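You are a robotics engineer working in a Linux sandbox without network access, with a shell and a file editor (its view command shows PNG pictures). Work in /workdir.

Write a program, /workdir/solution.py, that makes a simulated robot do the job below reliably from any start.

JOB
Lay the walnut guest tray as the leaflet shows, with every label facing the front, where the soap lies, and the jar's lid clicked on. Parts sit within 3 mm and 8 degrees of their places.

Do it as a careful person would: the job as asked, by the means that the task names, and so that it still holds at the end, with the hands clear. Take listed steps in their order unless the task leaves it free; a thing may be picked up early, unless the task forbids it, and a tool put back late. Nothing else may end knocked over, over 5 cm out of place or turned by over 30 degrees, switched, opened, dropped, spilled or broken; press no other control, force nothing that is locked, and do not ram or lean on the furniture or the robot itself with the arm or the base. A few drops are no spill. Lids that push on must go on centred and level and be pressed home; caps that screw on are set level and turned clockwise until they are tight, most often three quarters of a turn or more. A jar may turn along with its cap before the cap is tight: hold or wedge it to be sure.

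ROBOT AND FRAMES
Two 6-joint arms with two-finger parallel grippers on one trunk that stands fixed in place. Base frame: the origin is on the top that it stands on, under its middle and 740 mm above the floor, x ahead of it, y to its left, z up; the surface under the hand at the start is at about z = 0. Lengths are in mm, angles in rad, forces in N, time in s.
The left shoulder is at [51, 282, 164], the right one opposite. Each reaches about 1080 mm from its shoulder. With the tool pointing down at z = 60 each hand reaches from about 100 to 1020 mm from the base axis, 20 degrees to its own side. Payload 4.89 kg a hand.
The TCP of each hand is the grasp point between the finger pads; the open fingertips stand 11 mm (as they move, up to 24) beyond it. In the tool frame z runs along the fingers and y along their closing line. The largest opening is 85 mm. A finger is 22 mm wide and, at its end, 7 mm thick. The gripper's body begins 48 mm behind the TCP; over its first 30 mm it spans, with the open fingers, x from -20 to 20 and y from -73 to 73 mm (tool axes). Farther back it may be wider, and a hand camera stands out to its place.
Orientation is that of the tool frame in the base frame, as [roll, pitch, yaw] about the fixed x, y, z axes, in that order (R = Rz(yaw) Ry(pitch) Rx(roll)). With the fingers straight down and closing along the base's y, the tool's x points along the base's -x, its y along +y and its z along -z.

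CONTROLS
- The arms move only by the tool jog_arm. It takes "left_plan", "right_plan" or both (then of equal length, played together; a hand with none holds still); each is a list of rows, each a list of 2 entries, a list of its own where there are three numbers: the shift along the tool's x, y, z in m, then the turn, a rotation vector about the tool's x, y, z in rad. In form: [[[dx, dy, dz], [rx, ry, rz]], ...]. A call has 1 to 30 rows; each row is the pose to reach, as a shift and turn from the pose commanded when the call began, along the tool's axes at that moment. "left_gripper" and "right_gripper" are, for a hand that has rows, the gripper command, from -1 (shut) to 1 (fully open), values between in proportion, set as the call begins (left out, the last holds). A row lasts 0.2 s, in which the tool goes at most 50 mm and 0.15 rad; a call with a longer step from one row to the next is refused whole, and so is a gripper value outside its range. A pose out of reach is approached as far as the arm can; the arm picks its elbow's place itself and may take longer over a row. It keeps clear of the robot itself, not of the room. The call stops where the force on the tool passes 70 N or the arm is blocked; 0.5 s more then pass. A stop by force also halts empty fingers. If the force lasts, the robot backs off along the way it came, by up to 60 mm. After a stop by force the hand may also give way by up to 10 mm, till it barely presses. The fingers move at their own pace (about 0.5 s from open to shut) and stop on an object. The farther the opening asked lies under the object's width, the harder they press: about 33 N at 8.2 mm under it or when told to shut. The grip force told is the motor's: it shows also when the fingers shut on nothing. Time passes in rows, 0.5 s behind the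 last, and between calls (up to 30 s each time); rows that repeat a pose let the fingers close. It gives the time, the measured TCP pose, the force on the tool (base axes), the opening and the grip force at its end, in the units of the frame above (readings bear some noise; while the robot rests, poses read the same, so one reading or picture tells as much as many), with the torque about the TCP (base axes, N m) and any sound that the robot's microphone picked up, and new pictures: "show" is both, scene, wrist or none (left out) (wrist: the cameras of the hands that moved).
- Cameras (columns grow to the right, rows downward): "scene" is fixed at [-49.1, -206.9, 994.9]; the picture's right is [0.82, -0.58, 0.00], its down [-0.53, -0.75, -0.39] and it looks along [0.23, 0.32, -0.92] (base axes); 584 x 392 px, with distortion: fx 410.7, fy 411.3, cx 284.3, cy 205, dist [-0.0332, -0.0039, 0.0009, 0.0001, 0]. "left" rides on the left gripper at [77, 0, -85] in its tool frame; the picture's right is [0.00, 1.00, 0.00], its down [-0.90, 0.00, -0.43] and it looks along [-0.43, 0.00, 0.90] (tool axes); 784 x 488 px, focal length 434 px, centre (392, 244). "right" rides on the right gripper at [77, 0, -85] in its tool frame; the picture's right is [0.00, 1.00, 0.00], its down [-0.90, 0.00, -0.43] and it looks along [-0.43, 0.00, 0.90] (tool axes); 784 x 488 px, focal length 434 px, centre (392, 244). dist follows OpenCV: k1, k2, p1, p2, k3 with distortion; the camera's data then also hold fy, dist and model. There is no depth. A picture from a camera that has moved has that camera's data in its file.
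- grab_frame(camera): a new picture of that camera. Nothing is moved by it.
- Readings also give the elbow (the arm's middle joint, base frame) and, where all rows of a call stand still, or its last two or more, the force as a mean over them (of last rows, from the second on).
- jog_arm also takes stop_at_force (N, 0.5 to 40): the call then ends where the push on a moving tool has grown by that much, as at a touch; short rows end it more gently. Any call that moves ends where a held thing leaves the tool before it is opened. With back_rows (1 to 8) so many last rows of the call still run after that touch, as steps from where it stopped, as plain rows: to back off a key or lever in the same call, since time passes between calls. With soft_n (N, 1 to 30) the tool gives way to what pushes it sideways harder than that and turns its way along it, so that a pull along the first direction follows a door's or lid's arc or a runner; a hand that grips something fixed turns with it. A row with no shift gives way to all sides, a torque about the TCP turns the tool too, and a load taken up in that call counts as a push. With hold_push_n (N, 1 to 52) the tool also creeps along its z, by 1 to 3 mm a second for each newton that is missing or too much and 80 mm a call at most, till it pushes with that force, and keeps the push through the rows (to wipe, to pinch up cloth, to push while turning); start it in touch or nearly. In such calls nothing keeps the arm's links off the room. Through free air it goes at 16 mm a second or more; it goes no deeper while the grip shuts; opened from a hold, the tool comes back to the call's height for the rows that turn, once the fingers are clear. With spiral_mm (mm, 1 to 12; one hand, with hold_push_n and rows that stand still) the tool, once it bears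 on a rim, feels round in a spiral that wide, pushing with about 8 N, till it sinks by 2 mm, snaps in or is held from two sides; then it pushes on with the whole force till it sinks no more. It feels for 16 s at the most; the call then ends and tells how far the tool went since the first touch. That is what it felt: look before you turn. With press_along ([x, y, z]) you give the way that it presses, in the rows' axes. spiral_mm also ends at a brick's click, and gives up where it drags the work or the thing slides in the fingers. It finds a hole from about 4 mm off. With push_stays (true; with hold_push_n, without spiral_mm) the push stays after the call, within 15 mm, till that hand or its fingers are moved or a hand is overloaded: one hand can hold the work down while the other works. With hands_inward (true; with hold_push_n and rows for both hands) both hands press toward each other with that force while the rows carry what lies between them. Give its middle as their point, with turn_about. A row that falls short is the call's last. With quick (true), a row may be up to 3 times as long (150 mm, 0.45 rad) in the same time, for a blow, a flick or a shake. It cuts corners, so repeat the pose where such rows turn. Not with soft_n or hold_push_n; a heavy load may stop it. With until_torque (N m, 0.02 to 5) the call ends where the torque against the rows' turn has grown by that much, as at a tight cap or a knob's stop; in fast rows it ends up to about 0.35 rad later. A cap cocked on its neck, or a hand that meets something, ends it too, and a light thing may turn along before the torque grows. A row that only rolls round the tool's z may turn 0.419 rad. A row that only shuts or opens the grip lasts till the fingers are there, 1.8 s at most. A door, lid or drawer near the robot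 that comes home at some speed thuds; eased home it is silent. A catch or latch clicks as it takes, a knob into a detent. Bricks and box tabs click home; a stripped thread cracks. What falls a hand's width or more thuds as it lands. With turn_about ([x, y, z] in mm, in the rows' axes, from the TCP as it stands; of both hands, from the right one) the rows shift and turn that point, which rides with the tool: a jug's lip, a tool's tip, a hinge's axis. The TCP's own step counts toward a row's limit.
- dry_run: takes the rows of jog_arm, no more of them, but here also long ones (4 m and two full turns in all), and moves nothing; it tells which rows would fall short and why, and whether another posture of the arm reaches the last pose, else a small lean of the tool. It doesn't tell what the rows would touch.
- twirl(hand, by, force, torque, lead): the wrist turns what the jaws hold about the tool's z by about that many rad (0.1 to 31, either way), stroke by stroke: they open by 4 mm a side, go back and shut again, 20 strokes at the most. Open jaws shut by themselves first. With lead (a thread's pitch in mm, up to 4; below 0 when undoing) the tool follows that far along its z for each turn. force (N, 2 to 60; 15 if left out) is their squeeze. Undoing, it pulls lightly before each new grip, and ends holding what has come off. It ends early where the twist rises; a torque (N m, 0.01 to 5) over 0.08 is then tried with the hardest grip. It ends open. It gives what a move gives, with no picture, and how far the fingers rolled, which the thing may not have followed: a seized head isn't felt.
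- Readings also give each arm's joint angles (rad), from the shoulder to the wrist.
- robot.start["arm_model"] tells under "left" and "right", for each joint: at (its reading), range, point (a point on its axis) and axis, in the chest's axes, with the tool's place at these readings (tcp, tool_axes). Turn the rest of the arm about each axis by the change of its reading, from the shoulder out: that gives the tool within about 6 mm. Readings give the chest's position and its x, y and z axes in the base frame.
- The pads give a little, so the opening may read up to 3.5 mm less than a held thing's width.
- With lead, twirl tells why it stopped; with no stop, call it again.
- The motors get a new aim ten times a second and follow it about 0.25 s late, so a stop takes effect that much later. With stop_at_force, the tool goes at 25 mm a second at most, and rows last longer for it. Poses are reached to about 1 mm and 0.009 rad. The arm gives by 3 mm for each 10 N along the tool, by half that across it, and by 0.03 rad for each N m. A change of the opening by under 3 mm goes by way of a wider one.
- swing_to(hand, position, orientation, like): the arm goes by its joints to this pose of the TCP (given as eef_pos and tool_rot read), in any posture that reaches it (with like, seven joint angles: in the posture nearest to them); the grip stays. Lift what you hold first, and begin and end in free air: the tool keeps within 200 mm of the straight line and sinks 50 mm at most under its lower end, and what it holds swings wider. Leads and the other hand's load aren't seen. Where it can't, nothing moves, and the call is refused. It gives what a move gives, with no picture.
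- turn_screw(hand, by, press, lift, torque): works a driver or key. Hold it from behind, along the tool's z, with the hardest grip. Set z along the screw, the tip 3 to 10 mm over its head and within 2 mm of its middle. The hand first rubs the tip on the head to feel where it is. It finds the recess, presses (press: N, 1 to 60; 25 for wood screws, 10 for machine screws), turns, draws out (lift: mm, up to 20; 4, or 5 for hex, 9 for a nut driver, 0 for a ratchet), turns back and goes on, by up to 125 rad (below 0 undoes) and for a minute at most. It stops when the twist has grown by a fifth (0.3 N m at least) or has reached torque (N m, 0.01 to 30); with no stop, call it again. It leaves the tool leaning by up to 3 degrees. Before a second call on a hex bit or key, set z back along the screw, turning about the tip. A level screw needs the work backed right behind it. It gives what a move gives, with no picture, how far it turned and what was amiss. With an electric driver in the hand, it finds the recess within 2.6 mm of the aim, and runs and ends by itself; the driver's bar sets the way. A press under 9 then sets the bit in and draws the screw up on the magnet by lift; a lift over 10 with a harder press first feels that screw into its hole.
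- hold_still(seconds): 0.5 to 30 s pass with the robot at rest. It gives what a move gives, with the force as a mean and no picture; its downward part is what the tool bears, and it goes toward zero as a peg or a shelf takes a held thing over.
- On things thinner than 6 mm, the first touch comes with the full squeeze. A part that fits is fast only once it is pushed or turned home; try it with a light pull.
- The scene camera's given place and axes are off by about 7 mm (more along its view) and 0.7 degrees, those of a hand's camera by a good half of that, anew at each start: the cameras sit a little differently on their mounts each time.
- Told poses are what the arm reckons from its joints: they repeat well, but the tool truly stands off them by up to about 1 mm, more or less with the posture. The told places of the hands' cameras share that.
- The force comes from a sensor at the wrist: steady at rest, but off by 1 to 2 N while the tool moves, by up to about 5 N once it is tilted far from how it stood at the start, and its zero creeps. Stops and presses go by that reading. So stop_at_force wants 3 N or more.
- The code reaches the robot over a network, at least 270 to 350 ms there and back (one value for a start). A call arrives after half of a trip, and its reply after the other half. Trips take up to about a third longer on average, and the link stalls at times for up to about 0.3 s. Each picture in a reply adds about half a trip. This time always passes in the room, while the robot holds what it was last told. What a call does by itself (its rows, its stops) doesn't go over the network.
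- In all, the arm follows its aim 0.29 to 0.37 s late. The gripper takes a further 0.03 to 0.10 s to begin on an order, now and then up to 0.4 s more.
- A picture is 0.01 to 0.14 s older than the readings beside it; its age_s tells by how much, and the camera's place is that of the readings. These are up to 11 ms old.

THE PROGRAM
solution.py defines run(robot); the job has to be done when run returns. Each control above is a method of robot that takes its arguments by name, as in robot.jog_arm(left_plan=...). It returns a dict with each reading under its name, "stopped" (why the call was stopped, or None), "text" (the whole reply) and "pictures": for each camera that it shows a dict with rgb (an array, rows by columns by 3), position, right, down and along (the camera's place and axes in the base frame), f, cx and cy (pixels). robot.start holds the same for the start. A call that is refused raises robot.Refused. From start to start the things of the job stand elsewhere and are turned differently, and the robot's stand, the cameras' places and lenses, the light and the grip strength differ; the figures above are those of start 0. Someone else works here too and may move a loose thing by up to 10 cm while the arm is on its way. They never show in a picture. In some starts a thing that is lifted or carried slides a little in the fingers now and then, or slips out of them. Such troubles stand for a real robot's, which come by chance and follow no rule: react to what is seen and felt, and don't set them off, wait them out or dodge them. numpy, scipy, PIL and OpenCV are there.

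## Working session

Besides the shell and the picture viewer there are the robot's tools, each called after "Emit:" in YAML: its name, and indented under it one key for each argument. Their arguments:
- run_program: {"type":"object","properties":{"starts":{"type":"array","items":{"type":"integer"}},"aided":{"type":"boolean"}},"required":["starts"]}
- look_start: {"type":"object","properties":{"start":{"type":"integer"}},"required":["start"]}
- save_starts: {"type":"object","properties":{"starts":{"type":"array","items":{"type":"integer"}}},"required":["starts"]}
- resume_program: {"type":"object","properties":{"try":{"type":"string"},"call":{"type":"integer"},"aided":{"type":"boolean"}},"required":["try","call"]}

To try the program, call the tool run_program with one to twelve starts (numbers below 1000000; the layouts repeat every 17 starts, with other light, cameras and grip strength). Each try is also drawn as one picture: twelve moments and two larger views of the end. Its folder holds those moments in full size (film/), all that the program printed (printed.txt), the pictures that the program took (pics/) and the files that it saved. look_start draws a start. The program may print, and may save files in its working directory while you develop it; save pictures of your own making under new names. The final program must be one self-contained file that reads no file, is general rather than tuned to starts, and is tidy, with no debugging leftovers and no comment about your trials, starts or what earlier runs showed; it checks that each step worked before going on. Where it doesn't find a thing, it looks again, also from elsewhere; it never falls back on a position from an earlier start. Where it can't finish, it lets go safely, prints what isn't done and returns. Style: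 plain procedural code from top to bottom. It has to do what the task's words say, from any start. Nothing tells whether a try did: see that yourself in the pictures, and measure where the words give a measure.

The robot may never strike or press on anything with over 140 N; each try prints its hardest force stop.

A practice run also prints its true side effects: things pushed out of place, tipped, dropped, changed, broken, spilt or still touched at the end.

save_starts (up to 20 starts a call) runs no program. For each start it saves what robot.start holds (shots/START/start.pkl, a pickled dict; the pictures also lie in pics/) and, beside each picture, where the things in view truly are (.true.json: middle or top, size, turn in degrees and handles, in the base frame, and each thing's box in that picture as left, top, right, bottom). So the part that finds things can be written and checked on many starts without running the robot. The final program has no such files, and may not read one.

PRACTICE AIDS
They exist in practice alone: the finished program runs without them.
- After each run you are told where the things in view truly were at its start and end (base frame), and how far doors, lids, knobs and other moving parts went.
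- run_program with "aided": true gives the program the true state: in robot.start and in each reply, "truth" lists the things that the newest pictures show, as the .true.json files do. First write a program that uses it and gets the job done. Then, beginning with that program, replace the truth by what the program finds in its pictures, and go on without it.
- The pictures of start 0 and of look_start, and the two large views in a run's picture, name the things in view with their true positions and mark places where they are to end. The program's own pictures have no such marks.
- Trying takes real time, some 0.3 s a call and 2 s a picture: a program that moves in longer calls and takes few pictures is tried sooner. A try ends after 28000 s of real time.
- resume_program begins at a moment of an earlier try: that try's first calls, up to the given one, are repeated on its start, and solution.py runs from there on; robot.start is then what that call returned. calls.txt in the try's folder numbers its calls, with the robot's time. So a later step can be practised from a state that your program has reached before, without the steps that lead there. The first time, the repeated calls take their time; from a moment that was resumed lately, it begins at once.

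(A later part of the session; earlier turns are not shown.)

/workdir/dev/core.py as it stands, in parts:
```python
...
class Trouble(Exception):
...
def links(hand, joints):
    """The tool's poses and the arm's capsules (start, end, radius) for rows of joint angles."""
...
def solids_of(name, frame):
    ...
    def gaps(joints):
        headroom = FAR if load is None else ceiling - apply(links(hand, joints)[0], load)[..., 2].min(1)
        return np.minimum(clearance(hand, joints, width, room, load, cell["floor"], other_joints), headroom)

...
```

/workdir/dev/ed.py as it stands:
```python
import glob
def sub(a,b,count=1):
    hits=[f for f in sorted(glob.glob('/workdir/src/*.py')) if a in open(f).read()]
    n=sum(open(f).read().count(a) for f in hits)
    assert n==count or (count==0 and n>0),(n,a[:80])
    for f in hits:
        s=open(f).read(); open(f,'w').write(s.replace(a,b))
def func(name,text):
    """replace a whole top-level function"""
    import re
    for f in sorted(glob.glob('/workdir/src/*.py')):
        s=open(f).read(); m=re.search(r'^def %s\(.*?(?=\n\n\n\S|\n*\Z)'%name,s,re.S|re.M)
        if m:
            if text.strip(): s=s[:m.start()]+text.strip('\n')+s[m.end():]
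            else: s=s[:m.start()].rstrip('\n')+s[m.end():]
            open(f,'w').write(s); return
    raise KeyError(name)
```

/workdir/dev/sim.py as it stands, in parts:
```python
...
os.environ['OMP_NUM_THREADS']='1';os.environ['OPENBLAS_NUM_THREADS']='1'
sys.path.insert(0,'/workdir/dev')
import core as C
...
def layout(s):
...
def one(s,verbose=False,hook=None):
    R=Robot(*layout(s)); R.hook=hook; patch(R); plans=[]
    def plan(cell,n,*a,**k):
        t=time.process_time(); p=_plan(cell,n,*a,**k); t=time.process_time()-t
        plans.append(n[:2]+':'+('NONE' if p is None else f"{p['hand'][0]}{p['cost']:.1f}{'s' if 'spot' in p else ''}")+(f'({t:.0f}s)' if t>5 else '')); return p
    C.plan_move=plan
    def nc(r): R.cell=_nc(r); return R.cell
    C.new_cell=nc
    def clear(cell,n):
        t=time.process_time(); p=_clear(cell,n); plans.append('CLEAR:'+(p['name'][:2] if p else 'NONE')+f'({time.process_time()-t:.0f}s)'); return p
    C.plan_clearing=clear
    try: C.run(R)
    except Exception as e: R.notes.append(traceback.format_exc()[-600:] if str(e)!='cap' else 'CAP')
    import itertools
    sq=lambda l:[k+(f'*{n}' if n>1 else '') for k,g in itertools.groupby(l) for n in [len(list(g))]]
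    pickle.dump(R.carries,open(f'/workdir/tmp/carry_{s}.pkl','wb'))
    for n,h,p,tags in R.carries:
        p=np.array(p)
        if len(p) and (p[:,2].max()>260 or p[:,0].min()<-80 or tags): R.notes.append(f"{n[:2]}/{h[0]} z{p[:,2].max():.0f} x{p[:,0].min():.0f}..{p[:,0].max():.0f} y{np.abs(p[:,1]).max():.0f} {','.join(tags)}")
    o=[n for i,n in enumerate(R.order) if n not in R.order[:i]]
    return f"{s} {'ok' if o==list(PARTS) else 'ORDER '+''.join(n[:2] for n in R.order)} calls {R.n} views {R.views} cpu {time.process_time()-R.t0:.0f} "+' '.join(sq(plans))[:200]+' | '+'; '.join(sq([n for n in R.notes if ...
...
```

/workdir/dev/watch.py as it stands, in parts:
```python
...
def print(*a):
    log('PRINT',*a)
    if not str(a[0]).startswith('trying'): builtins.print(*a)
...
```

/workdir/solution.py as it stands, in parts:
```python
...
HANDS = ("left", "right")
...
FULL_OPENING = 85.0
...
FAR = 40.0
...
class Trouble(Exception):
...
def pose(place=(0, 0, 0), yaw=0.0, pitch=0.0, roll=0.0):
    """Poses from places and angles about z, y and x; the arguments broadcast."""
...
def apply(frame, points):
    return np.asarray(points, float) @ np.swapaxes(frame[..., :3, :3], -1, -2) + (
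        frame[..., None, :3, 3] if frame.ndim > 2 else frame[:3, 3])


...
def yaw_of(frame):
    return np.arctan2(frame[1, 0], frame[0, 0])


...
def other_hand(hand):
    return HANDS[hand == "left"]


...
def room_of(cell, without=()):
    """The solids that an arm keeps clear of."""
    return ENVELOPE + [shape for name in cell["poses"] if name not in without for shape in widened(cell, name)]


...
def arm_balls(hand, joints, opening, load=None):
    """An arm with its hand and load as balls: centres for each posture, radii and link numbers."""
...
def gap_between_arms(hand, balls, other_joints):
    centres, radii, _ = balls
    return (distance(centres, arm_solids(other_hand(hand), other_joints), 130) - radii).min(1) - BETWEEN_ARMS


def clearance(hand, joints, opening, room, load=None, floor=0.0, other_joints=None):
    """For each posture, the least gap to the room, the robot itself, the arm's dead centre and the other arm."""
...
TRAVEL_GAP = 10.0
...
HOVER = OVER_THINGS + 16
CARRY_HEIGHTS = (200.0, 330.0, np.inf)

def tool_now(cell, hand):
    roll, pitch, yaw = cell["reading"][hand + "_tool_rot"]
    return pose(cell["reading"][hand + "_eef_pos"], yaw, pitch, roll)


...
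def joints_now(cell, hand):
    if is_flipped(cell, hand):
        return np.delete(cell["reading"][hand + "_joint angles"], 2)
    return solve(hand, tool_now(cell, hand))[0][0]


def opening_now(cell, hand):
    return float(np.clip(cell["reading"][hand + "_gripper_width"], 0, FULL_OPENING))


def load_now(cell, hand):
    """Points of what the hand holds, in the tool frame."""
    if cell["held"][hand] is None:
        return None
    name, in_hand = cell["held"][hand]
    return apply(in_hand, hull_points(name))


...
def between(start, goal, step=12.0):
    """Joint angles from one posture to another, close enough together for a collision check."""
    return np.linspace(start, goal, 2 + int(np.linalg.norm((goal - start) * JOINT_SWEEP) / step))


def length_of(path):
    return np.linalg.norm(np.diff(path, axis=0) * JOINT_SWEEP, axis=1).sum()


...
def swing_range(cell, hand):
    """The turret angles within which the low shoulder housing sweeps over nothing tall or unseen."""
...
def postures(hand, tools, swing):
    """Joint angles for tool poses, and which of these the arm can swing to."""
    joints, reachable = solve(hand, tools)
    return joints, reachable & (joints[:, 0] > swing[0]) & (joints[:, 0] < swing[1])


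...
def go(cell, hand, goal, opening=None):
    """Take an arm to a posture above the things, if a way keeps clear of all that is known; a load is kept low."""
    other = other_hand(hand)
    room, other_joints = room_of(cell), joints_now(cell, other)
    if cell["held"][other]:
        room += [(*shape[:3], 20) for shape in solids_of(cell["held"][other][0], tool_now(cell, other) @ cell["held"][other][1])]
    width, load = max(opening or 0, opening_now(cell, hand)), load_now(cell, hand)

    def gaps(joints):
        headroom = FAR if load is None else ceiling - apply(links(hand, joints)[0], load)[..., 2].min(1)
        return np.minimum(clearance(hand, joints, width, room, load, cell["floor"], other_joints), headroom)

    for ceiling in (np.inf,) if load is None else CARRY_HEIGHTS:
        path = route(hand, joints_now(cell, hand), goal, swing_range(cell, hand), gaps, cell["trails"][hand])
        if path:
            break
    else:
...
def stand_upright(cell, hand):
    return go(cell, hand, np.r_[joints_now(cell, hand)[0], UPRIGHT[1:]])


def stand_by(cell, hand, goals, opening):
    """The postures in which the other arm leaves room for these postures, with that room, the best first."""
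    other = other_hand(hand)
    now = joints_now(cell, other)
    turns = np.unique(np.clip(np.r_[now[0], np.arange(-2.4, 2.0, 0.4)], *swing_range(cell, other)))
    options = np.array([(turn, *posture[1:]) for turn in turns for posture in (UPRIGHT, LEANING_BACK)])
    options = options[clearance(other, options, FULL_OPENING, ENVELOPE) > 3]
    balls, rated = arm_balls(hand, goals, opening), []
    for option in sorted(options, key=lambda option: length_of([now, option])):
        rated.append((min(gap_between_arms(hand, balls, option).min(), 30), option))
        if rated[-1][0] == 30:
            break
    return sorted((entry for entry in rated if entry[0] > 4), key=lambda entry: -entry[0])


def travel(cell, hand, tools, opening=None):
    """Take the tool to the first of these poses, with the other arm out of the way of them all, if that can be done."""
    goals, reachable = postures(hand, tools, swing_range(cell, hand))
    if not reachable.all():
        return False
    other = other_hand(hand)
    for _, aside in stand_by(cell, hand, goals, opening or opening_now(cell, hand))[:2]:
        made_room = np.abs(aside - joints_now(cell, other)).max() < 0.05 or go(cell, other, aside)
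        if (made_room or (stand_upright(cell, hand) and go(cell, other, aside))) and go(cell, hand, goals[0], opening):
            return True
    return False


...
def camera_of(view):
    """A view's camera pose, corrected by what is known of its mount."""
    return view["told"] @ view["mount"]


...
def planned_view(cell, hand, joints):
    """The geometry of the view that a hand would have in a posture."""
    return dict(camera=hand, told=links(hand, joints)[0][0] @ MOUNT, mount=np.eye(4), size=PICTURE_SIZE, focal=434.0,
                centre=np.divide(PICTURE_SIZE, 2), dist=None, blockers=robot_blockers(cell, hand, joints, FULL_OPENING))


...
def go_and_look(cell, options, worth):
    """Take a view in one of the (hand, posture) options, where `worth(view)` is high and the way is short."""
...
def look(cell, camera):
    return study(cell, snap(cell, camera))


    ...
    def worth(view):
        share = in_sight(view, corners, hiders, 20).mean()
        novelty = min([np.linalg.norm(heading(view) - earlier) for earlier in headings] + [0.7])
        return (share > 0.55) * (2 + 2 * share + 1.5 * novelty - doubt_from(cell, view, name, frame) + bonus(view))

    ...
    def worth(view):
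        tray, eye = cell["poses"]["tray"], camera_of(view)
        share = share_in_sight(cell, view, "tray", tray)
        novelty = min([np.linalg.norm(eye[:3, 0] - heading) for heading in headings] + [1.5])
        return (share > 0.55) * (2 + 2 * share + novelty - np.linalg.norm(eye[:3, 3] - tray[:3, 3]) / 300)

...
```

```bash
cd /workdir; cat dev/build.py; mkdir -p tmp/old; cat tmp/src_039/*.py > tmp/old/core.py; sed "s#/workdir/dev#/workdir/tmp/old#; s#tmp/carry_#tmp/ocarry_#" dev/sim.py > tmp/old/sim.py; (timeout 300 python tmp/old/sim.py "[3]" 2>&1 | cut -c1-420) & 
cat > tmp/t40.py <<'E'
import sys; sys.path.insert(0,'/workdir/dev')
from sim import *
_route=C.route
def route(hand,start,goal,swing,gaps,trail):
    t=time.process_time(); p=_route(hand,start,goal,swing,gaps,trail)
    st=[f.name for f in traceback.extract_stack()][-5:-1]
    if 'carry' in st or 'set_down' in st:
        builtins.print(hand,st,round(time.process_time()-t,1),'ends',gaps(np.array([start,goal])),None if p is None else len(p))
        if p and len(p)>2:
            for q in p: builtins.print('     ',q,links(hand,q)[0][0,:3,3].round())
    return p
C.route=route
builtins.print(one(int(sys.argv[1])))
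E
timeout 300 python tmp/t40.py 16; wait
```

```text
import sys,glob
src=''.join(open(f).read() for f in sorted(glob.glob('/workdir/src/*.py')))
open('/workdir/dev/core.py','w').write(src)
for t in sys.argv[1:]: src+='\n\n'+open(t).read()
open('/workdir/solution.py','w').write(src)
right ['put_in_place', 'carry', 'travel', 'go'] 0.0 ends [16. 16.] 2
right ['put_in_place', 'carry', 'travel', 'go'] 0.0 ends [16. 16.] 2
right ['put_in_place', 'carry', 'travel', 'go'] 0.0 ends [16. 16.] 2
left ['set_down', 'carry', 'travel', 'go'] 0.0 ends [ 32.   -90.63] None
right ['carry', 'travel', 'stand_upright', 'go'] 0.0 ends [  16.   -398.29] None
right ['carry', 'travel', 'stand_upright', 'go'] 0.0 ends [  16.   -268.29] None
right ['carry', 'travel', 'stand_upright', 'go'] 0.0 ends [16. 32.] 2
left ['set_down', 'carry', 'travel', 'go'] 0.0 ends [32. 32.] 2
right ['set_down', 'carry', 'travel', 'go'] 0.0 ends [-398.29   16.  ] 2
left ['put_in_place', 'carry', 'travel', 'go'] 0.7 ends [16. 16.] 3
      [ 1.55 -0.55  2.38  1.57  1.72  2.62] [-32. 226. 169.]
      [ 0.75 -0.55  2.38  1.57  1.72  2.62] [135. 218. 169.]
      [ 1.15  0.35  1.73  2.35  1.44 -0.43] [ 171. -240.  169.]
right ['set_down', 'carry', 'travel', 'go'] 0.4 ends [14.55 16.  ] 3
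      [ 1.26  0.43  1.64  2.36  1.48 -0.3 ] [124. 280. 160.]
      [1.2  0.47 1.51 2.18 1.55 0.22] [182. 281. 171.]
      [1.06 0.67 1.13 1.64 1.83 2.13] [343. 234. 160.]
left ['put_in_place', 'carry', 'travel', 'go'] 0.4 ends [16. 16.] 3
      [ 0.19 -0.33  2.35  2.02  1.57  0.71] [345. 230. 154.]
      [ 0.6  -0.07  2.09  2.02  1.57 -0.13] [334.  71. 177.]
      [ 1.28  0.38  1.62  2.    1.57 -1.9 ] [ 110. -208.  154.]
right ['put_in_place', 'carry', 'travel', 'go'] 0.0 ends [16. 16.] 2
left ['put_in_place', 'carry', 'travel', 'go'] 0.0 ends [16. 32.] 2
16 ok calls 333 views 73 cpu 62 lo:r1.0*2 ri:r0.8*2 de:r1.7*2 sh:r2.3s*2 sh:l1.2 so:r2.4s*2 so:l1.2 ja:r0.8*2 li:l1.6*2 | gap-23 right [] known [] call 175 in ['carry']; sh/r z631 x-30..215 y378 other,UP
3 ORDER  calls 128 views 25 cpu 201 lo:NONE CLEAR:de(1s) lo:r5.3 lo:r5.5*5 | the lotion does not show clearly*5; CAP
```

```bash
cd /workdir; python - <<'E'
import sys; sys.path.insert(0,'dev')
from ed import *
sub("CARRY_HEIGHTS = (200.0, 330.0, np.inf)","CARRY_HEADROOMS = (85.0, 215.0, np.inf)")
sub("""    def gaps(joints):
        headroom = FAR if load is None else ceiling - apply(links(hand, joints)[0], load)[..., 2].min(1)
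        return np.minimum(clearance(hand, joints, width, room, load, cell["floor"], other_joints), headroom)

    for ceiling in (np.inf,) if load is None else CARRY_HEIGHTS:
        path = route(hand, joints_now(cell, hand), goal, swing_range(cell, hand), gaps, cell["trails"][hand])
""","""    ends = joints_now(cell, hand), goal
    higher_end = links(hand, ends)[0][:, 2, 3].max()

    def gaps(joints):
        return np.minimum(clearance(hand, joints, width, room, load, cell["floor"], other_joints),
                          higher_end + headroom - links(hand, joints)[0][:, 2, 3])

    for headroom in (np.inf,) if load is None else CARRY_HEADROOMS:
        path = route(hand, *ends, swing_range(cell, hand), gaps, cell["trails"][hand])
""")
sub("""    width, load = max(opening or 0, opening_now(cell, hand)), load_now(cell, hand)

    ends =""","""    width, load = max(opening or 0, opening_now(cell, hand)), load_now(cell, hand)
    ends =""")
sub('''def stand_by(cell, hand, goals, opening):''','''def give_way(cell, hand, aside):
    """Take an arm out of the other's way to a posture: on the level if it bears a load, or else upright."""
    if cell["held"][hand]:
        tool, now = tool_now(cell, hand), joints_now(cell, hand)
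        spots = pose(np.array(list(itertools.product(range(100, 350, 50), range(-250, 300, 50), [tool[2, 3] + 10]))))
        tools = spots[:, None] @ pose(yaw=np.arange(8) * np.pi / 4) @ pose(-tool[:3, 3]) @ tool
        joints, clear = postures(hand, tools, swing_range(cell, hand))
        for passing in np.linspace(joints_now(cell, other_hand(hand)), aside, 6):
            clear &= clearance(hand, joints, opening_now(cell, hand), room_of(cell), load_now(cell, hand), 0, passing) > TRAVEL_GAP
        if any(go(cell, hand, goal) for goal in sorted(joints[clear], key=lambda goal: length_of([now, goal]))[:3]):
            return True
    return stand_upright(cell, hand)


def stand_by(cell, hand, goals, opening):''')
sub("(made_room or (stand_upright(cell, hand) and go(cell, other, aside)))","(made_room or (give_way(cell, hand, aside) and go(cell, other, aside)))")
E
python dev/build.py; awk 'length>132' solution.py; timeout 300 python tmp/t40.py 16 &
cat > tmp/t41.py <<'E'
import sys; sys.path.insert(0,'/workdir/dev')
from sim import *
_lc=C.look_closely; _gl=C.go_and_look; _tr=C.travel
def lc(cell,name,frame,headings,bonus):
    v=_lc(cell,name,frame,headings,bonus)
    builtins.print('look_closely',name,None if v is None else (v['camera'],camera_of(v)[:3,3].round(),name in v['shown']))
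    return v
def gl(cell,options,worth):
    builtins.print('   options',len(options),'worth>0',sum(worth(planned_view(cell,h,j))>0 for h,j in options[:200]),'swing',[np.round(swing_range(cell,h),2) for h in HANDS])
    return _gl(cell,options,worth)
def tr(cell,hand,tools,opening=None):
    r=_tr(cell,hand,tools,opening)
    if not r: builtins.print('   travel failed',hand)
    return r
C.look_closely=lc; C.go_and_look=gl; C.travel=tr
builtins.print({n:(f[:3,3].round(),round(np.degrees(yaw_of(f)))) for n,f in layout(int(sys.argv[1]))[0].items()})
builtins.print(one(int(sys.argv[1])))
E
timeout 100 python -u tmp/t41.py 3 > tmp/o41.txt; wait; head -70 tmp/o41.txt | cut -c1-700
```

```text
right ['put_in_place', 'carry', 'travel', 'go'] 0.0 ends [16. 16.] 2
right ['put_in_place', 'carry', 'travel', 'go'] 0.0 ends [16. 16.] 2
right ['put_in_place', 'carry', 'travel', 'go'] 0.0 ends [16. 16.] 2
left ['set_down', 'carry', 'travel', 'go'] 0.0 ends [ 32.   -90.63] None
left ['set_down', 'carry', 'travel', 'go'] 2.5 ends [32. 32.] None
left ['set_down', 'carry', 'travel', 'go'] 2.5 ends [32.   21.18] None
left ['set_down', 'carry', 'travel', 'go'] 2.6 ends [32.   21.24] None
left ['set_down', 'carry', 'travel', 'go'] 2.6 ends [32. 32.] None
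left ['set_down', 'carry', 'travel', 'go'] 2.6 ends [32. 32.] None
left ['set_down', 'carry', 'travel', 'go'] 2.6 ends [32.   22.13] None
left ['set_down', 'carry', 'travel', 'go'] 0.0 ends [32.   23.84] 2
right ['set_down', 'carry', 'travel', 'go'] 1.2 ends [30.61 16.  ] 5
      [ 0.94  0.48  1.38  1.9   1.27 -1.41] [300. 250. 207.]
      [ 1.01  0.17  1.76  1.99  1.28 -1.34] [182. 158. 223.]
      [1.2  0.07 1.72 1.71 1.62 1.02] [127.  83. 252.]
      [1.35 0.19 1.7  1.85 1.52 0.3 ] [ 35. 142. 212.]
      [1.6  0.54 1.33 1.71 1.82 2.15] [-34. 232. 167.]
left ['put_in_place', 'carry', 'travel', 'go'] 1.4 ends [16. 16.] 3
      [ 1.55 -0.55  2.38  1.57  1.72 -0.53] [-32. 226. 169.]
      [ 1.31 -0.12  2.09  1.75  1.78 -0.76] [ 71.  55. 181.]
      [1.15 0.35 1.73 2.35 1.44 2.71] [ 171. -240.  169.]
right ['set_down', 'carry', 'travel', 'go'] 0.3 ends [14.55 16.  ] 3
      [ 1.26  0.43  1.64  2.36  1.48 -0.3 ] [124. 280. 160.]
      [1.2  0.47 1.51 2.18 1.55 0.22] [182. 281. 171.]
      [1.06 0.67 1.13 1.64 1.83 2.13] [343. 234. 160.]
left ['put_in_place', 'carry', 'travel', 'go'] 0.3 ends [16. 16.] 3
      [ 0.19 -0.33  2.35  2.02  1.57  0.71] [345. 230. 154.]
      [ 0.6  -0.07  2.09  2.02  1.57 -0.13] [334.  71. 177.]
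      [ 1.28  0.38  1.62  2.    1.57 -1.9 ] [ 110. -208.  154.]
right ['put_in_place', 'carry', 'travel', 'go'] 0.0 ends [16. 16.] 2
left ['put_in_place', 'carry', 'travel', 'go'] 0.0 ends [16. 32.] 2
16 ok calls 336 views 73 cpu 66 lo:r1.0*2 ri:r0.8*2 de:r1.7*2 sh:r2.3s*2 sh:l1.2 so:r2.4s*2 so:l1.2 ja:r0.8*2 li:l1.6*2 | there is no clear way to set the shower cap down; sh/r z230 x-30..297 y378 other
{'tray': (array([ 167., -161.,    0.]), -92), 'lotion': (array([-20., 264.,   0.]), -84), 'rinse': (array([369., 212.,   0.]), 126), 'shower cap': (array([330., 334.,   0.]), -89), 'soap': (array([141., 260.,   4.]), -107), 'jar': (array([125., 176.,   4.]), -90), 'lid': (array([126.,  86.,   4.]), -90), 'leaflet': (array([ 408., -105.,    0.]), -107), 'dental kit': (array([211., 377.,   0.]), -164), 'supply': (array([159., 187.,   0.]), -90)}
   options 177 worth>0 135 swing [array([-0.34, -0.28]), array([0.54, 0.62])]
   options 176 worth>0 142 swing [array([-0.34, -0.28]), array([0.54, 0.62])]
   options 133 worth>0 89 swing [array([-0.34, -0.28]), array([-2.85,  0.63])]
   options 133 worth>0 92 swing [array([-0.72, -0.28]), array([-2.85,  0.63])]
   options 228 worth>0 200 swing [array([-0.7,  0.1]), array([-2.85,  2.85])]
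   options 228 worth>0 200 swing [array([-0.7,  0.1]), array([-2.85,  2.85])]
   options 228 worth>0 200 swing [array([-0.7,  0.1]), array([-2.85,  2.85])]
   options 228 worth>0 200 swing [array([-0.7,  0.1]), array([-2.85,  2.85])]
   options 0 worth>0 0 swing [array([-0.7,  0.1]), array([-2.85,  2.85])]
   options 381 worth>0 81 swing [array([-0.7 ,  0.16]), array([-2.85,  2.85])]
   options 383 worth>0 81 swing [array([-0.71,  0.16]), array([-2.85,  2.85])]
   options 355 worth>0 94 swing [array([-0.71,  0.16]), array([-2.85,  2.85])]
   options 0 worth>0 0 swing [array([-0.71,  0.16]), array([-2.85,  2.85])]
   options 239 worth>0 170 swing [array([-0.71,  0.16]), array([-2.85,  2.85])]
look_closely dental kit ('right', array([263., 287., 239.]), True)
   options 244 worth>0 162 swing [array([-0.75,  0.16]), array([-2.85,  2.85])]
look_closely dental kit ('right', array([190., 414., 261.]), True)
   options 0 worth>0 0 swing [array([-0.75,  0.16]), array([-2.85,  2.85])]
   options 240 worth>0 72 swing [array([-0.75,  0.16]), array([-2.85,  2.85])]
   travel failed right
   travel failed right
   travel failed right
   travel failed right
   travel failed right
look_closely lotion ('right', array([131.,   2., 221.]), True)
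   options 240 worth>0 191 swing [array([-0.74,  0.18]), array([-2.85,  2.85])]
   travel failed right
   travel failed right
   travel failed right
   travel failed right
   travel failed right
   travel failed right
look_closely lotion None
   options 0 worth>0 0 swing [array([-0.74,  0.18]), array([-2.85,  2.85])]
   options 240 worth>0 191 swing [array([-0.74,  0.18]), array([-2.85,  2.85])]
   travel failed right
look_closely lotion ('right', array([162., 112., 303.]), False)
   options 240 worth>0 54 swing [array([-0.74,  0.18]), array([-2.85,  2.85])]
   travel failed right
   travel failed right
   travel failed right
   travel failed right
   travel failed right
look_closely lotion ('right', array([101.,  54., 186.]), True)
   options 240 worth>0 191 swing [array([-0.74,  0.18]), array([-2.85,  2.85])]
   travel failed right
   travel failed right
   travel failed right
   travel failed right
   travel failed right
   travel failed right
look_closely lotion None
   options 0 worth>0 0 swing [array([-0.74,  0.18]), array([-2.85,  2.85])]
```

```bash
cd /workdir; for d in runs/*; do s=${d##*start}; if [ $((s % 17)) = 3 ] && [ -f $d/log.txt ]; then echo $d; grep "plan_\|PRINT" $d/log.txt | cut -c1-130 | head -9; fi; done 2>/dev/null | tail -50; echo; cat runs/03[3-8]*/log.txt | grep -o "plan_move.*-> ('[a-z ]*', '[a-z]*', [0-9.]*" | awk -F', ' '{c=int($NF); n[c]++} END{for(k in n) print k, n[k]}' | sort -n;  grep -H "plan_move.*', \([4-9]\|[1-9][0-9]\)\.[0-9]*, 'tilt" runs/03[3-8]*/log.txt | cut -c1-150 | head -40
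```

```text
runs/027_start139
 plan_move lotion -> None | call 50 clock 141.6 cpu 0
 plan_clearing lotion -> ('dental kit', 'right', 2.84, 'tilt', 0.8, array([ 15., 170.,   0.])) | call 50 clock 141.6 cpu 1
 plan_move lotion -> None | call 58 clock 167.2 cpu 0
 plan_clearing lotion -> ('dental kit', 'right', 2.87, 'tilt', 0.8, array([ 15., 170.,   0.])) | call 58 clock 167.2 cpu 2
PRINT trying again: the dental kit slipped out of the fingers
 plan_move lotion -> ('lotion', 'right', 0.86, 'tilt', 0.0, '') | call 78 clock 209.3 cpu 0
 plan_move lotion -> ('lotion', 'right', 0.87, 'tilt', 0.0, '') | call 92 clock 255.1 cpu 0
PRINT trying again: the lotion slipped out of the fingers
 plan_move lotion -> ('lotion', 'right', 0.81, 'tilt', 0.0, '') | call 127 clock 339.4 cpu 1
runs/028_start139
 plan_move lotion -> None | call 49 clock 128.1 cpu 0
 plan_clearing lotion -> ('dental kit', 'right', 2.83, 'tilt', 0.8, array([ 15., 170.,   0.])) | call 49 clock 128.1 cpu 1
 plan_move lotion -> None | call 57 clock 152.7 cpu 0
 plan_clearing lotion -> ('dental kit', 'right', 2.89, 'tilt', 0.8, array([ 15., 170.,   0.])) | call 57 clock 152.7 cpu 1
PRINT trying again: the dental kit slipped out of the fingers
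 plan_move lotion -> ('lotion', 'right', 0.84, 'tilt', 0.0, '') | call 95 clock 254.8 cpu 0
 plan_move lotion -> ('lotion', 'right', 0.88, 'tilt', 0.0, '') | call 103 clock 288.3 cpu 0
PRINT trying again: the lotion slipped out of the fingers
 plan_move lotion -> None | call 153 clock 427.2 cpu 0
runs/029_start156
 plan_move lotion -> None | call 90 clock 233.5 cpu 0
 plan_clearing lotion -> ('dental kit', 'left', 2.53, 'tilt', 0.8, array([300., 140.,   0.])) | call 90 clock 233.5 cpu 1
 plan_move lotion -> None | call 101 clock 262.0 cpu 0
 plan_clearing lotion -> ('dental kit', 'right', 3.64, 'tilt', 0.55, array([300., 140.,   0.])) | call 101 clock 262.0 cpu 1
 plan_move lotion -> ('lotion', 'right', 1.69, 'tilt', 0.0, '') | call 127 clock 323.5 cpu 0
PRINT trying again: the lotion does not show clearly
 plan_move lotion -> ('lotion', 'right', 1.69, 'tilt', 0.0, '') | call 133 clock 344.4 cpu 0
PRINT trying again: the lotion does not show clearly
 plan_move lotion -> ('lotion', 'right', 1.69, 'tilt', 0.0, '') | call 136 clock 348.4 cpu 0
runs/036_start156
 plan_move lotion -> None | call 62 clock 144.6 cpu 0
 plan_clearing lotion -> ('dental kit', 'right', 3.21, 'tilt', 0.55, array([300.,  95.,   0.])) | call 62 clock 144.6 cpu 1
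 plan_move lotion -> None | call 69 clock 163.8 cpu 0
 plan_clearing lotion -> ('dental kit', 'right', 2.57, 'tilt', 0.55, array([300.,  95.,   0.])) | call 69 clock 163.8 cpu 1
 plan_move lotion -> ('lotion', 'right', 0.89, 'tilt', 0.0, '') | call 92 clock 214.3 cpu 0
 plan_move lotion -> ('lotion', 'right', 0.86, 'tilt', 0.0, '') | call 104 clock 248.3 cpu 0
 plan_move rinse -> ('rinse', 'left', 0.75, 'tilt', 0.0, '') | call 146 clock 338.2 cpu 0
 plan_move rinse -> ('rinse', 'left', 0.75, 'tilt', 0.0, '') | call 153 clock 357.3 cpu 0
 plan_move dental kit -> ('dental kit', 'left', 0.83, 'tilt', 0.0, '') | call 183 clock 418.9 cpu 0
runs/037_start309
 plan_move lotion -> ('lotion', 'right', 3.07, 'tilt', 0.55, '') | call 68 clock 176.9 cpu 3
PRINT trying again: the lotion does not show clearly
 plan_move lotion -> ('lotion', 'right', 3.11, 'tilt', 0.55, '') | call 70 clock 191.7 cpu 3
PRINT trying again: the lotion does not show clearly
 plan_move lotion -> ('lotion', 'right', 2.46, 'tilt', 0.3, '') | call 81 clock 261.9 cpu 2
 plan_move lotion -> ('lotion', 'right', 2.89, 'tilt', 0.3, '') | call 97 clock 355.2 cpu 3
PRINT trying again: there is no clear way to the lotion
 plan_move lotion -> None | call 97 clock 355.2 cpu 0
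 plan_clearing lotion -> ('dental kit', 'right', 2.89, 'tilt', 0.55, array([300., 140.,   0.])) | call 97 clock 355.2 cpu 1

0 315
1 140
2 58
3 10
```

```bash
cd /workdir; python - <<'E'
import sys; sys.path.insert(0,'dev')
from ed import *
func("give_way",'''def give_way(cell, hand, aside):
    """Take an arm with its load, on the level, out of the other's way to a posture."""
    tool, now = tool_now(cell, hand), joints_now(cell, hand)
    spots = pose(np.array(list(itertools.product(range(100, 350, 50), range(-250, 300, 50), [tool[2, 3] + 10]))))
    tools = spots[:, None] @ pose(yaw=np.arange(8) * np.pi / 4) @ pose(-tool[:3, 3]) @ tool
    joints, reachable = postures(hand, tools, swing_range(cell, hand))
    passing = between(joints_now(cell, other_hand(hand)), aside, 60.0)
    clear = (goal for goal in sorted(joints[reachable], key=lambda goal: length_of([now, goal])) if min(
        clearance(hand, goal, opening_now(cell, hand), room_of(cell), load_now(cell, hand), 0, other)[0]
        for other in passing) > 2 * TRAVEL_GAP)
    return any(go(cell, hand, goal) for goal in itertools.islice(clear, 3))
''')
func("travel",'''def make_room(cell, hand, aside):
    """Take the other arm to a posture; if this one is in its way, it gives way first."""
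    other = other_hand(hand)
    return (np.abs(aside - joints_now(cell, other)).max() < 0.05 or go(cell, other, aside)
            or (cell["held"][hand] and give_way(cell, hand, aside) and go(cell, other, aside))
            or (stand_upright(cell, hand) and go(cell, other, aside)))


def travel(cell, hand, tools, opening=None):
    """Take the tool to the first of these poses, with the other arm out of the way of them all, if that can be done."""
    goals, reachable = postures(hand, tools, swing_range(cell, hand))
    return reachable.all() and any(make_room(cell, hand, aside) and go(cell, hand, goals[0], opening)
                                   for _, aside in stand_by(cell, hand, goals, opening or opening_now(cell, hand))[:2])
''')
func("go_and_look",'''def go_and_look(cell, options, worth):
    """Take a view in one of the (hand, posture) options, where `worth(view)` is high and, more so with each try, the way short."""
    rated = []
    for index in cell["random"].permutation(len(options))[:200]:
        hand, joints = options[index]
        value = worth(planned_view(cell, hand, joints))
        if value > 0:
            rated.append((length_of([joints_now(cell, hand), joints]) / 3000, value, hand, joints))
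    for thrift in 2 ** np.arange(6):
        rated.sort(key=lambda option: thrift * option[0] - option[1])
        rated = list(itertools.dropwhile(lambda option: not stand_by(cell, option[2], option[3][None], FULL_OPENING), rated))
        if not rated:
            break
        _, _, hand, joints = rated.pop(0)
        if travel(cell, hand, links(hand, joints)[0], FULL_OPENING):
            return look(cell, hand)
    return None
''')
E
python dev/build.py; awk 'length>132' solution.py; timeout 300 python tmp/t40.py 16 &
timeout 250 python -u tmp/t41.py 3 > tmp/o41.txt; wait; grep -v options tmp/o41.txt | uniq -c | cut -c1-500
```

```text
right ['carry', 'travel', '<genexpr>', 'go'] 0.0 ends [16. 16.] 2
right ['carry', 'travel', '<genexpr>', 'go'] 0.0 ends [16. 16.] 2
right ['carry', 'travel', '<genexpr>', 'go'] 0.0 ends [16. 16.] 2
right ['carry', 'travel', '<genexpr>', 'go'] 1.1 ends [32. 16.] 4
      [ 0.91 -0.3   0.9   0.6   1.57  0.  ] [  74. -183.  652.]
      [ 1.08 -0.22  0.89  0.64  1.61  0.35] [  65. -148.  643.]
      [1.6  0.37 1.24 1.48 1.79 1.88] [-42. 190. 295.]
      [1.6  0.54 1.33 1.71 1.82 2.15] [-34. 232. 167.]
left ['carry', 'travel', '<genexpr>', 'go'] 1.4 ends [16. 16.] 3
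      [ 1.55 -0.55  2.38  1.57  1.72 -0.53] [-32. 226. 169.]
      [ 1.31 -0.12  2.09  1.75  1.78 -0.76] [ 71.  55. 181.]
      [1.15 0.35 1.73 2.35 1.44 2.71] [ 171. -240.  169.]
right ['carry', 'travel', '<genexpr>', 'go'] 0.3 ends [14.55 16.  ] 3
      [ 1.26  0.43  1.64  2.36  1.48 -0.3 ] [124. 280. 160.]
      [1.2  0.47 1.51 2.18 1.55 0.22] [182. 281. 171.]
      [1.06 0.67 1.13 1.64 1.83 2.13] [343. 234. 160.]
left ['carry', 'travel', '<genexpr>', 'go'] 0.3 ends [16. 16.] 3
      [ 0.19 -0.33  2.35  2.02  1.57  0.71] [345. 230. 154.]
      [ 0.6  -0.07  2.09  2.02  1.57 -0.13] [334.  71. 177.]
      [ 1.28  0.38  1.62  2.    1.57 -1.9 ] [ 110. -208.  154.]
right ['carry', 'travel', '<genexpr>', 'go'] 0.0 ends [16. 16.] 2
left ['carry', 'travel', '<genexpr>', 'go'] 0.0 ends [16. 32.] 2
16 ok calls 335 views 73 cpu 52 lo:r1.0*2 ri:r0.8*2 de:r1.7*2 sh:r2.3s*2 sh:l1.2 so:r2.4s*2 so:l1.2 ja:r0.8*2 li:l1.6*2 | sh/r z631 x-38..296 y378 UP,other
      1 {'tray': (array([ 167., -161.,    0.]), -92), 'lotion': (array([-20., 264.,   0.]), -84), 'rinse': (array([369., 212.,   0.]), 126), 'shower cap': (array([330., 334.,   0.]), -89), 'soap': (array([141., 260.,   4.]), -107), 'jar': (array([125., 176.,   4.]), -90), 'lid': (array([126.,  86.,   4.]), -90), 'leaflet': (array([ 408., -105.,    0.]), -107), 'dental kit': (array([211., 377.,   0.]), -164), 'supply': (array([159., 187.,   0.]), -90)}
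      1 look_closely dental kit ('right', array([263., 287., 239.]), True)
      1 look_closely dental kit ('right', array([190., 414., 261.]), True)
      5    travel failed right
      1 look_closely lotion ('right', array([338., 134., 267.]), False)
      1    travel failed right
      1 look_closely lotion ('right', array([162., 112., 303.]), False)
      4    travel failed right
      1 look_closely lotion ('right', array([101.,  54., 186.]), True)
      4    travel failed right
      1 look_closely lotion ('right', array([101.,  54., 186.]), True)
      4    travel failed right
      1 look_closely lotion ('right', array([ 80.,  91., 242.]), True)
      4    travel failed right
      1 look_closely lotion ('right', array([ 80.,  91., 242.]), True)
      4    travel failed right
      1 look_closely lotion ('right', array([ 80.,  91., 242.]), True)
      2    travel failed right
      1 look_closely rinse ('left', array([343.,  65., 207.]), True)
      1 look_closely rinse ('left', array([396., 367., 200.]), True)
      1 look_closely shower cap ('left', array([428., 298., 225.]), True)
      1 look_closely shower cap ('left', array([250., 267., 225.]), True)
      1 look_closely soap ('right', array([290., 260., 181.]), True)
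      1 look_closely soap ('right', array([119., 252., 238.]), True)
      1 look_closely jar ('right', array([143., 191., 246.]), True)
      1 look_closely jar ('right', array([ 11., 272., 189.]), True)
      1 look_closely lid ('right', array([114.,  66., 231.]), True)
      1 look_closely lid ('right', array([201., -43., 174.]), True)
      1 3 ok calls 363 views 80 cpu 166 lo:NONE CLEAR:de(1s) lo:r5.3 lo:r5.5 lo:r5.6 lo:NONE CLEAR:de(1s) lo:r0.9 ri:l0.8*2 de:l0.8 sh:l0.8*2 so:r2.1s*2 so:l1.2 ja:r0.8*2 li:r1.6*2 | there is no clear way to the lotion*2
```

```bash
cd /workdir; cat > tmp/t42.py <<'E'
import sys; sys.path.insert(0,'/workdir/dev')
from sim import *
_gw=C.give_way
def gw(cell,hand,aside):
    t=time.process_time(); r=_gw(cell,hand,aside); o=other_hand(hand)
    builtins.print('give_way',r,round(time.process_time()-t,1),tool_now(cell,hand)[:3,3].round(),joints_now(cell,hand),'other',joints_now(cell,o),'->',aside,swing_range(cell,o))
    J=between(joints_now(cell,o),aside,60.)
    builtins.print(' alone',clearance(o,J,85,room_of(cell),None,cell['floor']).round())
    builtins.print(' arm  ',clearance(o,J,85,[],None,0,joints_now(cell,hand)).round())
    builtins.print(' rev  ',np.array([clearance(hand,joints_now(cell,hand),30,[],None,0,j)[0] for j in J]).round())
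    load=[(*shape[:3], 20) for shape in solids_of(cell["held"][hand][0], tool_now(cell, hand) @ cell["held"][hand][1])]
    builtins.print(' load ',clearance(o,J,85,load).round())
    raise RuntimeError('cap')
C.give_way=gw
builtins.print(one(int(sys.argv[1])))
E
timeout 200 python tmp/t42.py 16
```

```text
give_way True 0.9 [300. 200. 177.] [ 0.91  0.51  1.35  1.67  1.34 -2.25] other [ 1.16 -0.5   1.1   0.6   1.57 -0.  ] -> [-1.6  -0.3   0.9   0.6   1.57  0.  ] (np.float64(-2.85), np.float64(2.85))
 alone [33. 35. 38. 40. 40. 40. 40. 40. 40. 40. 40. 40. 40. 40. 40. 40. 40. 40. 40. 40. 40. 40. 40. 40. 40. 40. 40.]
 arm   [32. 32. 32. 32. 32. 32. 32. 32. 32. 32. 32. 32. 32. 32. 32. 32. 32. 23. 12.  5.  2.  4. 10. 20. 32. 32. 32.]
 rev   [32. 32. 32. 32. 32. 32. 32. 32. 32. 32. 32. 32. 32. 32. 32. 32. 32. 32. 32. 32. 32. 32. 32. 32. 32. 32. 32.]
 load  [33. 35. 38. 40. 40. 40. 40. 40. 40. 40. 40. 40. 40. 40. 40. 40. 40. 40. 40. 40. 40. 40. 40. 40. 40. 40. 40.]
16 ORDER loride calls 171 views 40 cpu 25 lo:r1.0*2 ri:r0.8*2 de:r1.7*2 sh:r2.3s*2 | CAP
```

```bash
cd /workdir; python - <<'E'
import sys; sys.path.insert(0,'dev')
from ed import *
func("give_way",'''def give_way(cell, hand, aside):
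    """Take an arm with its load, on the level, out of the other's way to a posture."""
    other, tool, now = other_hand(hand), tool_now(cell, hand), joints_now(cell, hand)
    spots = pose(np.array(list(itertools.product(range(100, 350, 50), range(-250, 300, 50), [tool[2, 3] + 10]))))
    tools = spots[:, None] @ pose(yaw=np.arange(8) * np.pi / 4) @ pose(-tool[:3, 3]) @ tool
    joints, clear = postures(hand, tools, swing_range(cell, hand))
    clear &= clearance(hand, joints, opening_now(cell, hand), room_of(cell), load_now(cell, hand)) > TRAVEL_GAP
    passing = arm_balls(other, between(joints_now(cell, other), aside, 40.0), FULL_OPENING)
    goals = (goal for goal in sorted(joints[clear], key=lambda goal: length_of([now, goal]))
             if gap_between_arms(other, passing, goal).min() > 3 * TRAVEL_GAP)
    return any(go(cell, hand, goal) for goal in itertools.islice(goals, 3))
''')
E
python dev/build.py; awk 'length>132' solution.py; sed -i "s/st=\[f.name for f in traceback.extract_stack()\]\[-5:-1\]/st=[f.name for f in traceback.extract_stack()][-8:-1]/" tmp/t40.py; timeout 300 python tmp/t40.py 16 | cut -c1-220 & 
(timeout 3000 python dev/sim.py "[1016+17*k for k in range(0)]+list(range(1000,1034))" > tmp/sim_a.txt 2>&1 &) ; wait
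```

```text
right ['lay', 'move', 'put_in_place', 'carry', 'travel', '<genexpr>', 'go'] 0.0 ends [16. 16.] 2
right ['lay', 'move', 'put_in_place', 'carry', 'travel', '<genexpr>', 'go'] 0.0 ends [16. 16.] 2
right ['lay', 'move', 'put_in_place', 'carry', 'travel', '<genexpr>', 'go'] 0.0 ends [16. 16.] 2
left ['move', 'set_down', 'carry', 'travel', '<genexpr>', 'make_room', 'go'] 0.0 ends [ 32.   -90.63] None
right ['carry', 'travel', '<genexpr>', 'make_room', 'give_way', '<genexpr>', 'go'] 0.0 ends [16. 26.] 2
left ['move', 'set_down', 'carry', 'travel', '<genexpr>', 'make_room', 'go'] 0.0 ends [32. 32.] 2
right ['lay', 'move', 'set_down', 'carry', 'travel', '<genexpr>', 'go'] 0.5 ends [26. 16.] 3
      [ 0.89  0.4   1.57  2.    1.27 -1.46] [300. 200. 177.]
      [ 1.42  0.29  1.69  2.19  1.35 -0.79] [-31. 228. 205.]
      [1.6  0.54 1.33 1.71 1.82 2.15] [-34. 232. 167.]
left ['lay', 'move', 'put_in_place', 'carry', 'travel', '<genexpr>', 'go'] 1.5 ends [16. 16.] 3
      [ 1.55 -0.55  2.38  1.57  1.72 -0.53] [-32. 226. 169.]
      [ 1.31 -0.12  2.09  1.75  1.78 -0.76] [ 71.  55. 181.]
      [1.15 0.35 1.73 2.35 1.44 2.71] [ 171. -240.  169.]
right ['lay', 'move', 'set_down', 'carry', 'travel', '<genexpr>', 'go'] 0.3 ends [14.55 16.  ] 3
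      [ 1.26  0.43  1.64  2.36  1.48 -0.3 ] [124. 280. 160.]
      [1.2  0.47 1.51 2.18 1.55 0.22] [182. 281. 171.]
      [1.06 0.67 1.13 1.64 1.83 2.13] [343. 234. 160.]
left ['lay', 'move', 'put_in_place', 'carry', 'travel', '<genexpr>', 'go'] 0.3 ends [16. 16.] 3
      [ 0.19 -0.33  2.35  2.02  1.57  0.71] [345. 230. 154.]
      [ 0.6  -0.07  2.09  2.02  1.57 -0.13] [334.  71. 177.]
      [ 1.28  0.38  1.62  2.    1.57 -1.9 ] [ 110. -208.  154.]
right ['lay', 'move', 'put_in_place', 'carry', 'travel', '<genexpr>', 'go'] 0.0 ends [16. 16.] 2
left ['lay', 'move', 'put_in_place', 'carry', 'travel', '<genexpr>', 'go'] 0.0 ends [16. 32.] 2
16 ok calls 334 views 73 cpu 53 lo:r1.0*2 ri:r0.8*2 de:r1.7*2 sh:r2.3s*2 sh:l1.2 so:r2.4s*2 so:l1.2 ja:r0.8*2 li:l1.6*2 | sh/r z184 x-33..297 y378 other
```

View /workdir/runs/039_start403/film.png

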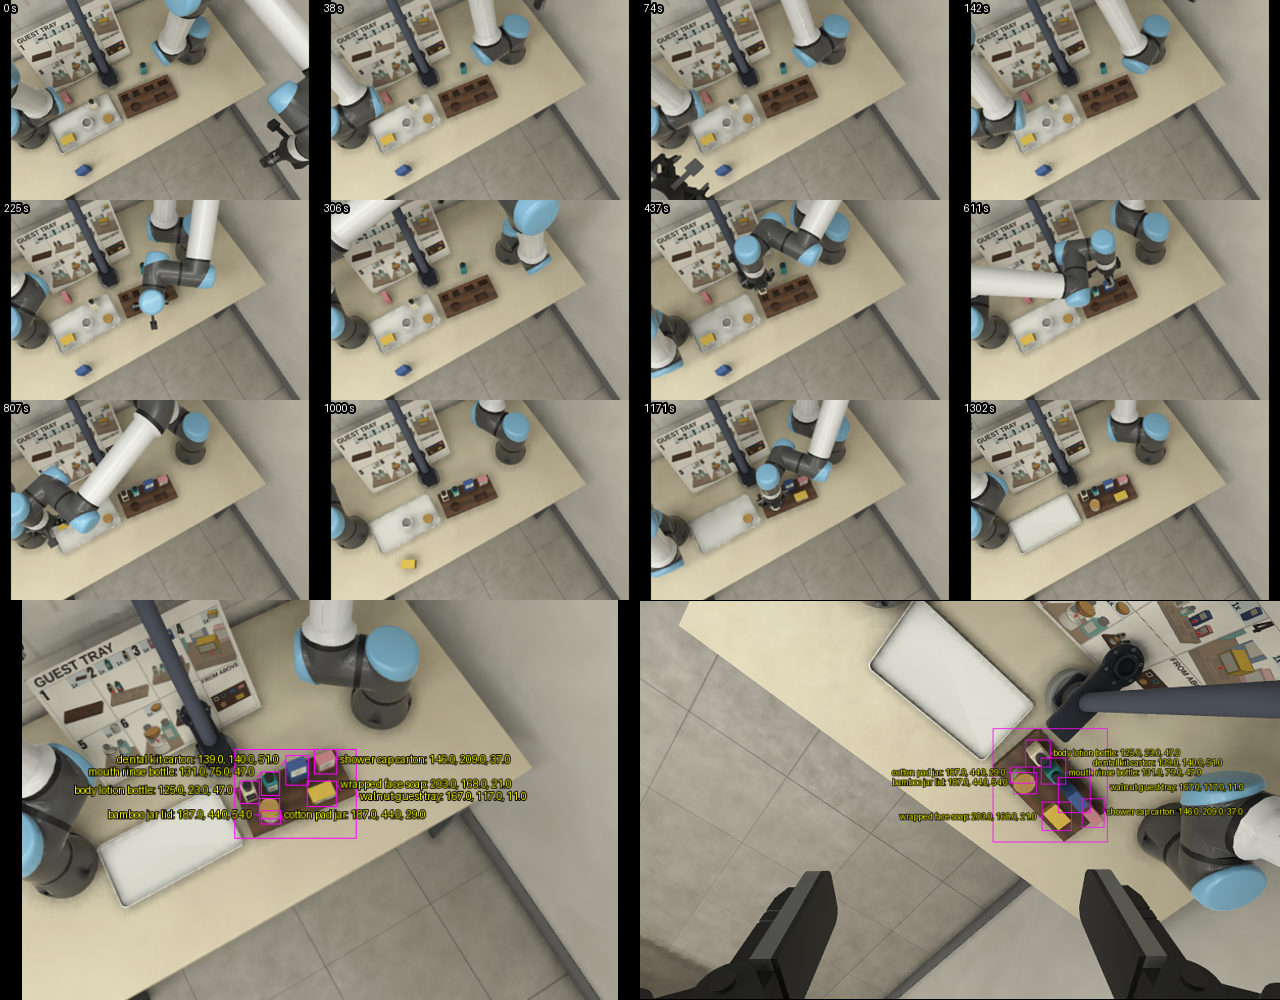

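```bash
cd /workdir; sleep 560; cut -c1-330 tmp/sim_a.txt
```

```text
1001 ok calls 296 views 69 cpu 46 lo:l1.2*2 ri:l0.8*2 de:l0.8*2 sh:l0.8*2 so:r2.3s*2 so:r1.2 ja:l0.9*2 li:l1.6*2 | lo/l z178 x46..112 y273 other; ja/l z194 x123..199 y265 other
1000 ok calls 301 views 69 cpu 46 lo:r0.8*2 ri:r1.0*2 de:l0.8*2 sh:l1.0*2 so:r2.3s*2 so:l1.2 ja:r0.8*2 li:r2.3*2 | 
1002 ok calls 302 views 69 cpu 50 lo:l0.9*2 ri:r1.0*2 de:l0.8*2 sh:l1.0*2 so:r2.4s*2 so:l1.2 ja:r0.8*2 li:r1.6*2 | so/l z151 x5..345 y231 other
1003 ok calls 302 views 68 cpu 49 lo:r0.8*2 ri:l0.8*2 de:l0.9*2 sh:l0.9*2 so:r2.5s*2 so:l1.2 ja:r0.8*2 li:l1.6*2 | 
1004 ok calls 311 views 70 cpu 52 lo:r0.8*2 ri:r1.0*2 de:l1.0*2 sh:l0.8*2 so:r2.3s*2 so:l1.2 ja:r0.8*2 li:l1.6*2 | de/l z198 x-12..166 y178 other; so/l z134 x110..285 y222 other
1005 ok calls 302 views 67 cpu 55 lo:r1.0 lo:r1.1 ri:r1.7*2 de:l0.8*2 sh:r2.0*2 so:r2.2s*2 so:l1.2 ja:r0.8*2 li:r1.6*2 | so/l z141 x146..300 y254 other
1007 ok calls 317 views 74 cpu 49 lo:r1.2*2 ri:l0.8*2 de:r1.0*2 sh:l1.7s*2 sh:l0.8 so:r2.3s*2 so:l1.2 ja:l0.8*2 li:l1.6*2 | sh/l z152 x171..285 y273 other; so/l z134 x103..285 y251 other
1008 ok calls 363 views 85 cpu 124 lo:r0.8*2 ri:l0.8*2 de:l0.8*2 sh:l0.8*2 so:r2.3s so:r2.2s so:l1.2 ja:r0.9*2 li:r3.5(7s)*2 li:l3.5(7s) li:l3.5(8s)*2 li:r3.5(8s) li:l3.5(8s) li:l3.5(7s)*3 | the fingers did not close on the lid*4; so/l z131 x102..315 y190 other
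1006 ORDER  calls 549 views 124 cpu 205 lo:NONE CLEAR:de(7s) lo:NONE CLEAR:de(6s) lo:NONE CLEAR:de(6s) lo:NONE CLEAR:de(6s) lo:NONE CLEAR:de(6s) lo:NONE CLEAR:de(6s) lo:NONE CLEAR:de(6s) lo:NONE CLEAR:de(6s) lo:NONE CLEAR:de(6s) lo:NONE CLE | CAP
1009 ok calls 299 views 69 cpu 49 lo:l0.8*2 ri:r0.8*2 de:l0.8*2 sh:r0.8*2 so:r2.3s*2 so:l1.2 ja:r0.8*2 li:r1.6*2 | 
1010 ok calls 309 views 72 cpu 51 lo:l0.8*2 ri:l0.9*2 de:l0.8*2 sh:r1.9s*2 sh:l0.8 so:r2.3s*2 so:l1.2 ja:l1.0*2 li:l1.6*2 | sh/r z198 x-34..360 y275 other
1011 ok calls 298 views 68 cpu 57 lo:l0.8*2 ri:r0.8*2 de:l0.8*2 sh:l0.8*2 so:r2.4s*2 so:l1.2 ja:r0.8*2 li:r1.6*2 | 
1012 ok calls 287 views 67 cpu 51 lo:l0.8*2 ri:l0.8*2 de:l0.8*2 sh:r1.0*2 so:r2.5s*2 so:l1.2 ja:l0.9*2 li:l1.6*2 | lo/l z170 x103..303 y185 other; ja/l z187 x128..167 y219 other
1013 ok calls 284 views 67 cpu 49 lo:r0.8*2 ri:r0.8*2 de:l0.8*2 sh:l0.8*2 so:l2.8s*2 so:l1.2 ja:r0.8*2 li:r1.7*2 | 
1014 ok calls 266 views 63 cpu 47 lo:r0.8*2 ri:r0.8*2 de:r1.0*2 sh:l0.8*2 so:l1.3*2 ja:l0.8*2 li:r2.0*2 | 
1015 ok calls 302 views 72 cpu 48 lo:l0.8*2 ri:l0.8*2 de:l0.8*2 sh:l2.1s*2 sh:l1.0 so:l2.4s so:l2.3s so:l1.2 ja:l0.8*2 li:l1.6*2 | 
1016 ok calls 295 views 68 cpu 54 lo:l0.8*2 ri:r0.8*2 de:l0.8*2 sh:l2.3*2 so:r2.2s*2 so:l1.2 ja:r0.8*2 li:l1.6*2 | so/l z167 x91..345 y245 other
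1017 ok calls 318 views 75 cpu 64 lo:r0.9*2 ri:r0.8*2 de:r2.4s*2 de:r1.0 sh:l1.0*2 so:r2.3s*2 so:l1.2 ja:l0.8*2 li:r2.3*2 | de/r z161 x-20..6 y279 other
1018 ok calls 283 views 65 cpu 52 lo:l0.9*2 ri:l0.8*2 de:l0.9*2 sh:l0.8*2 so:r1.3*2 ja:l0.9*2 li:l1.8*2 | lo/l z149 x119..232 y266 other
```

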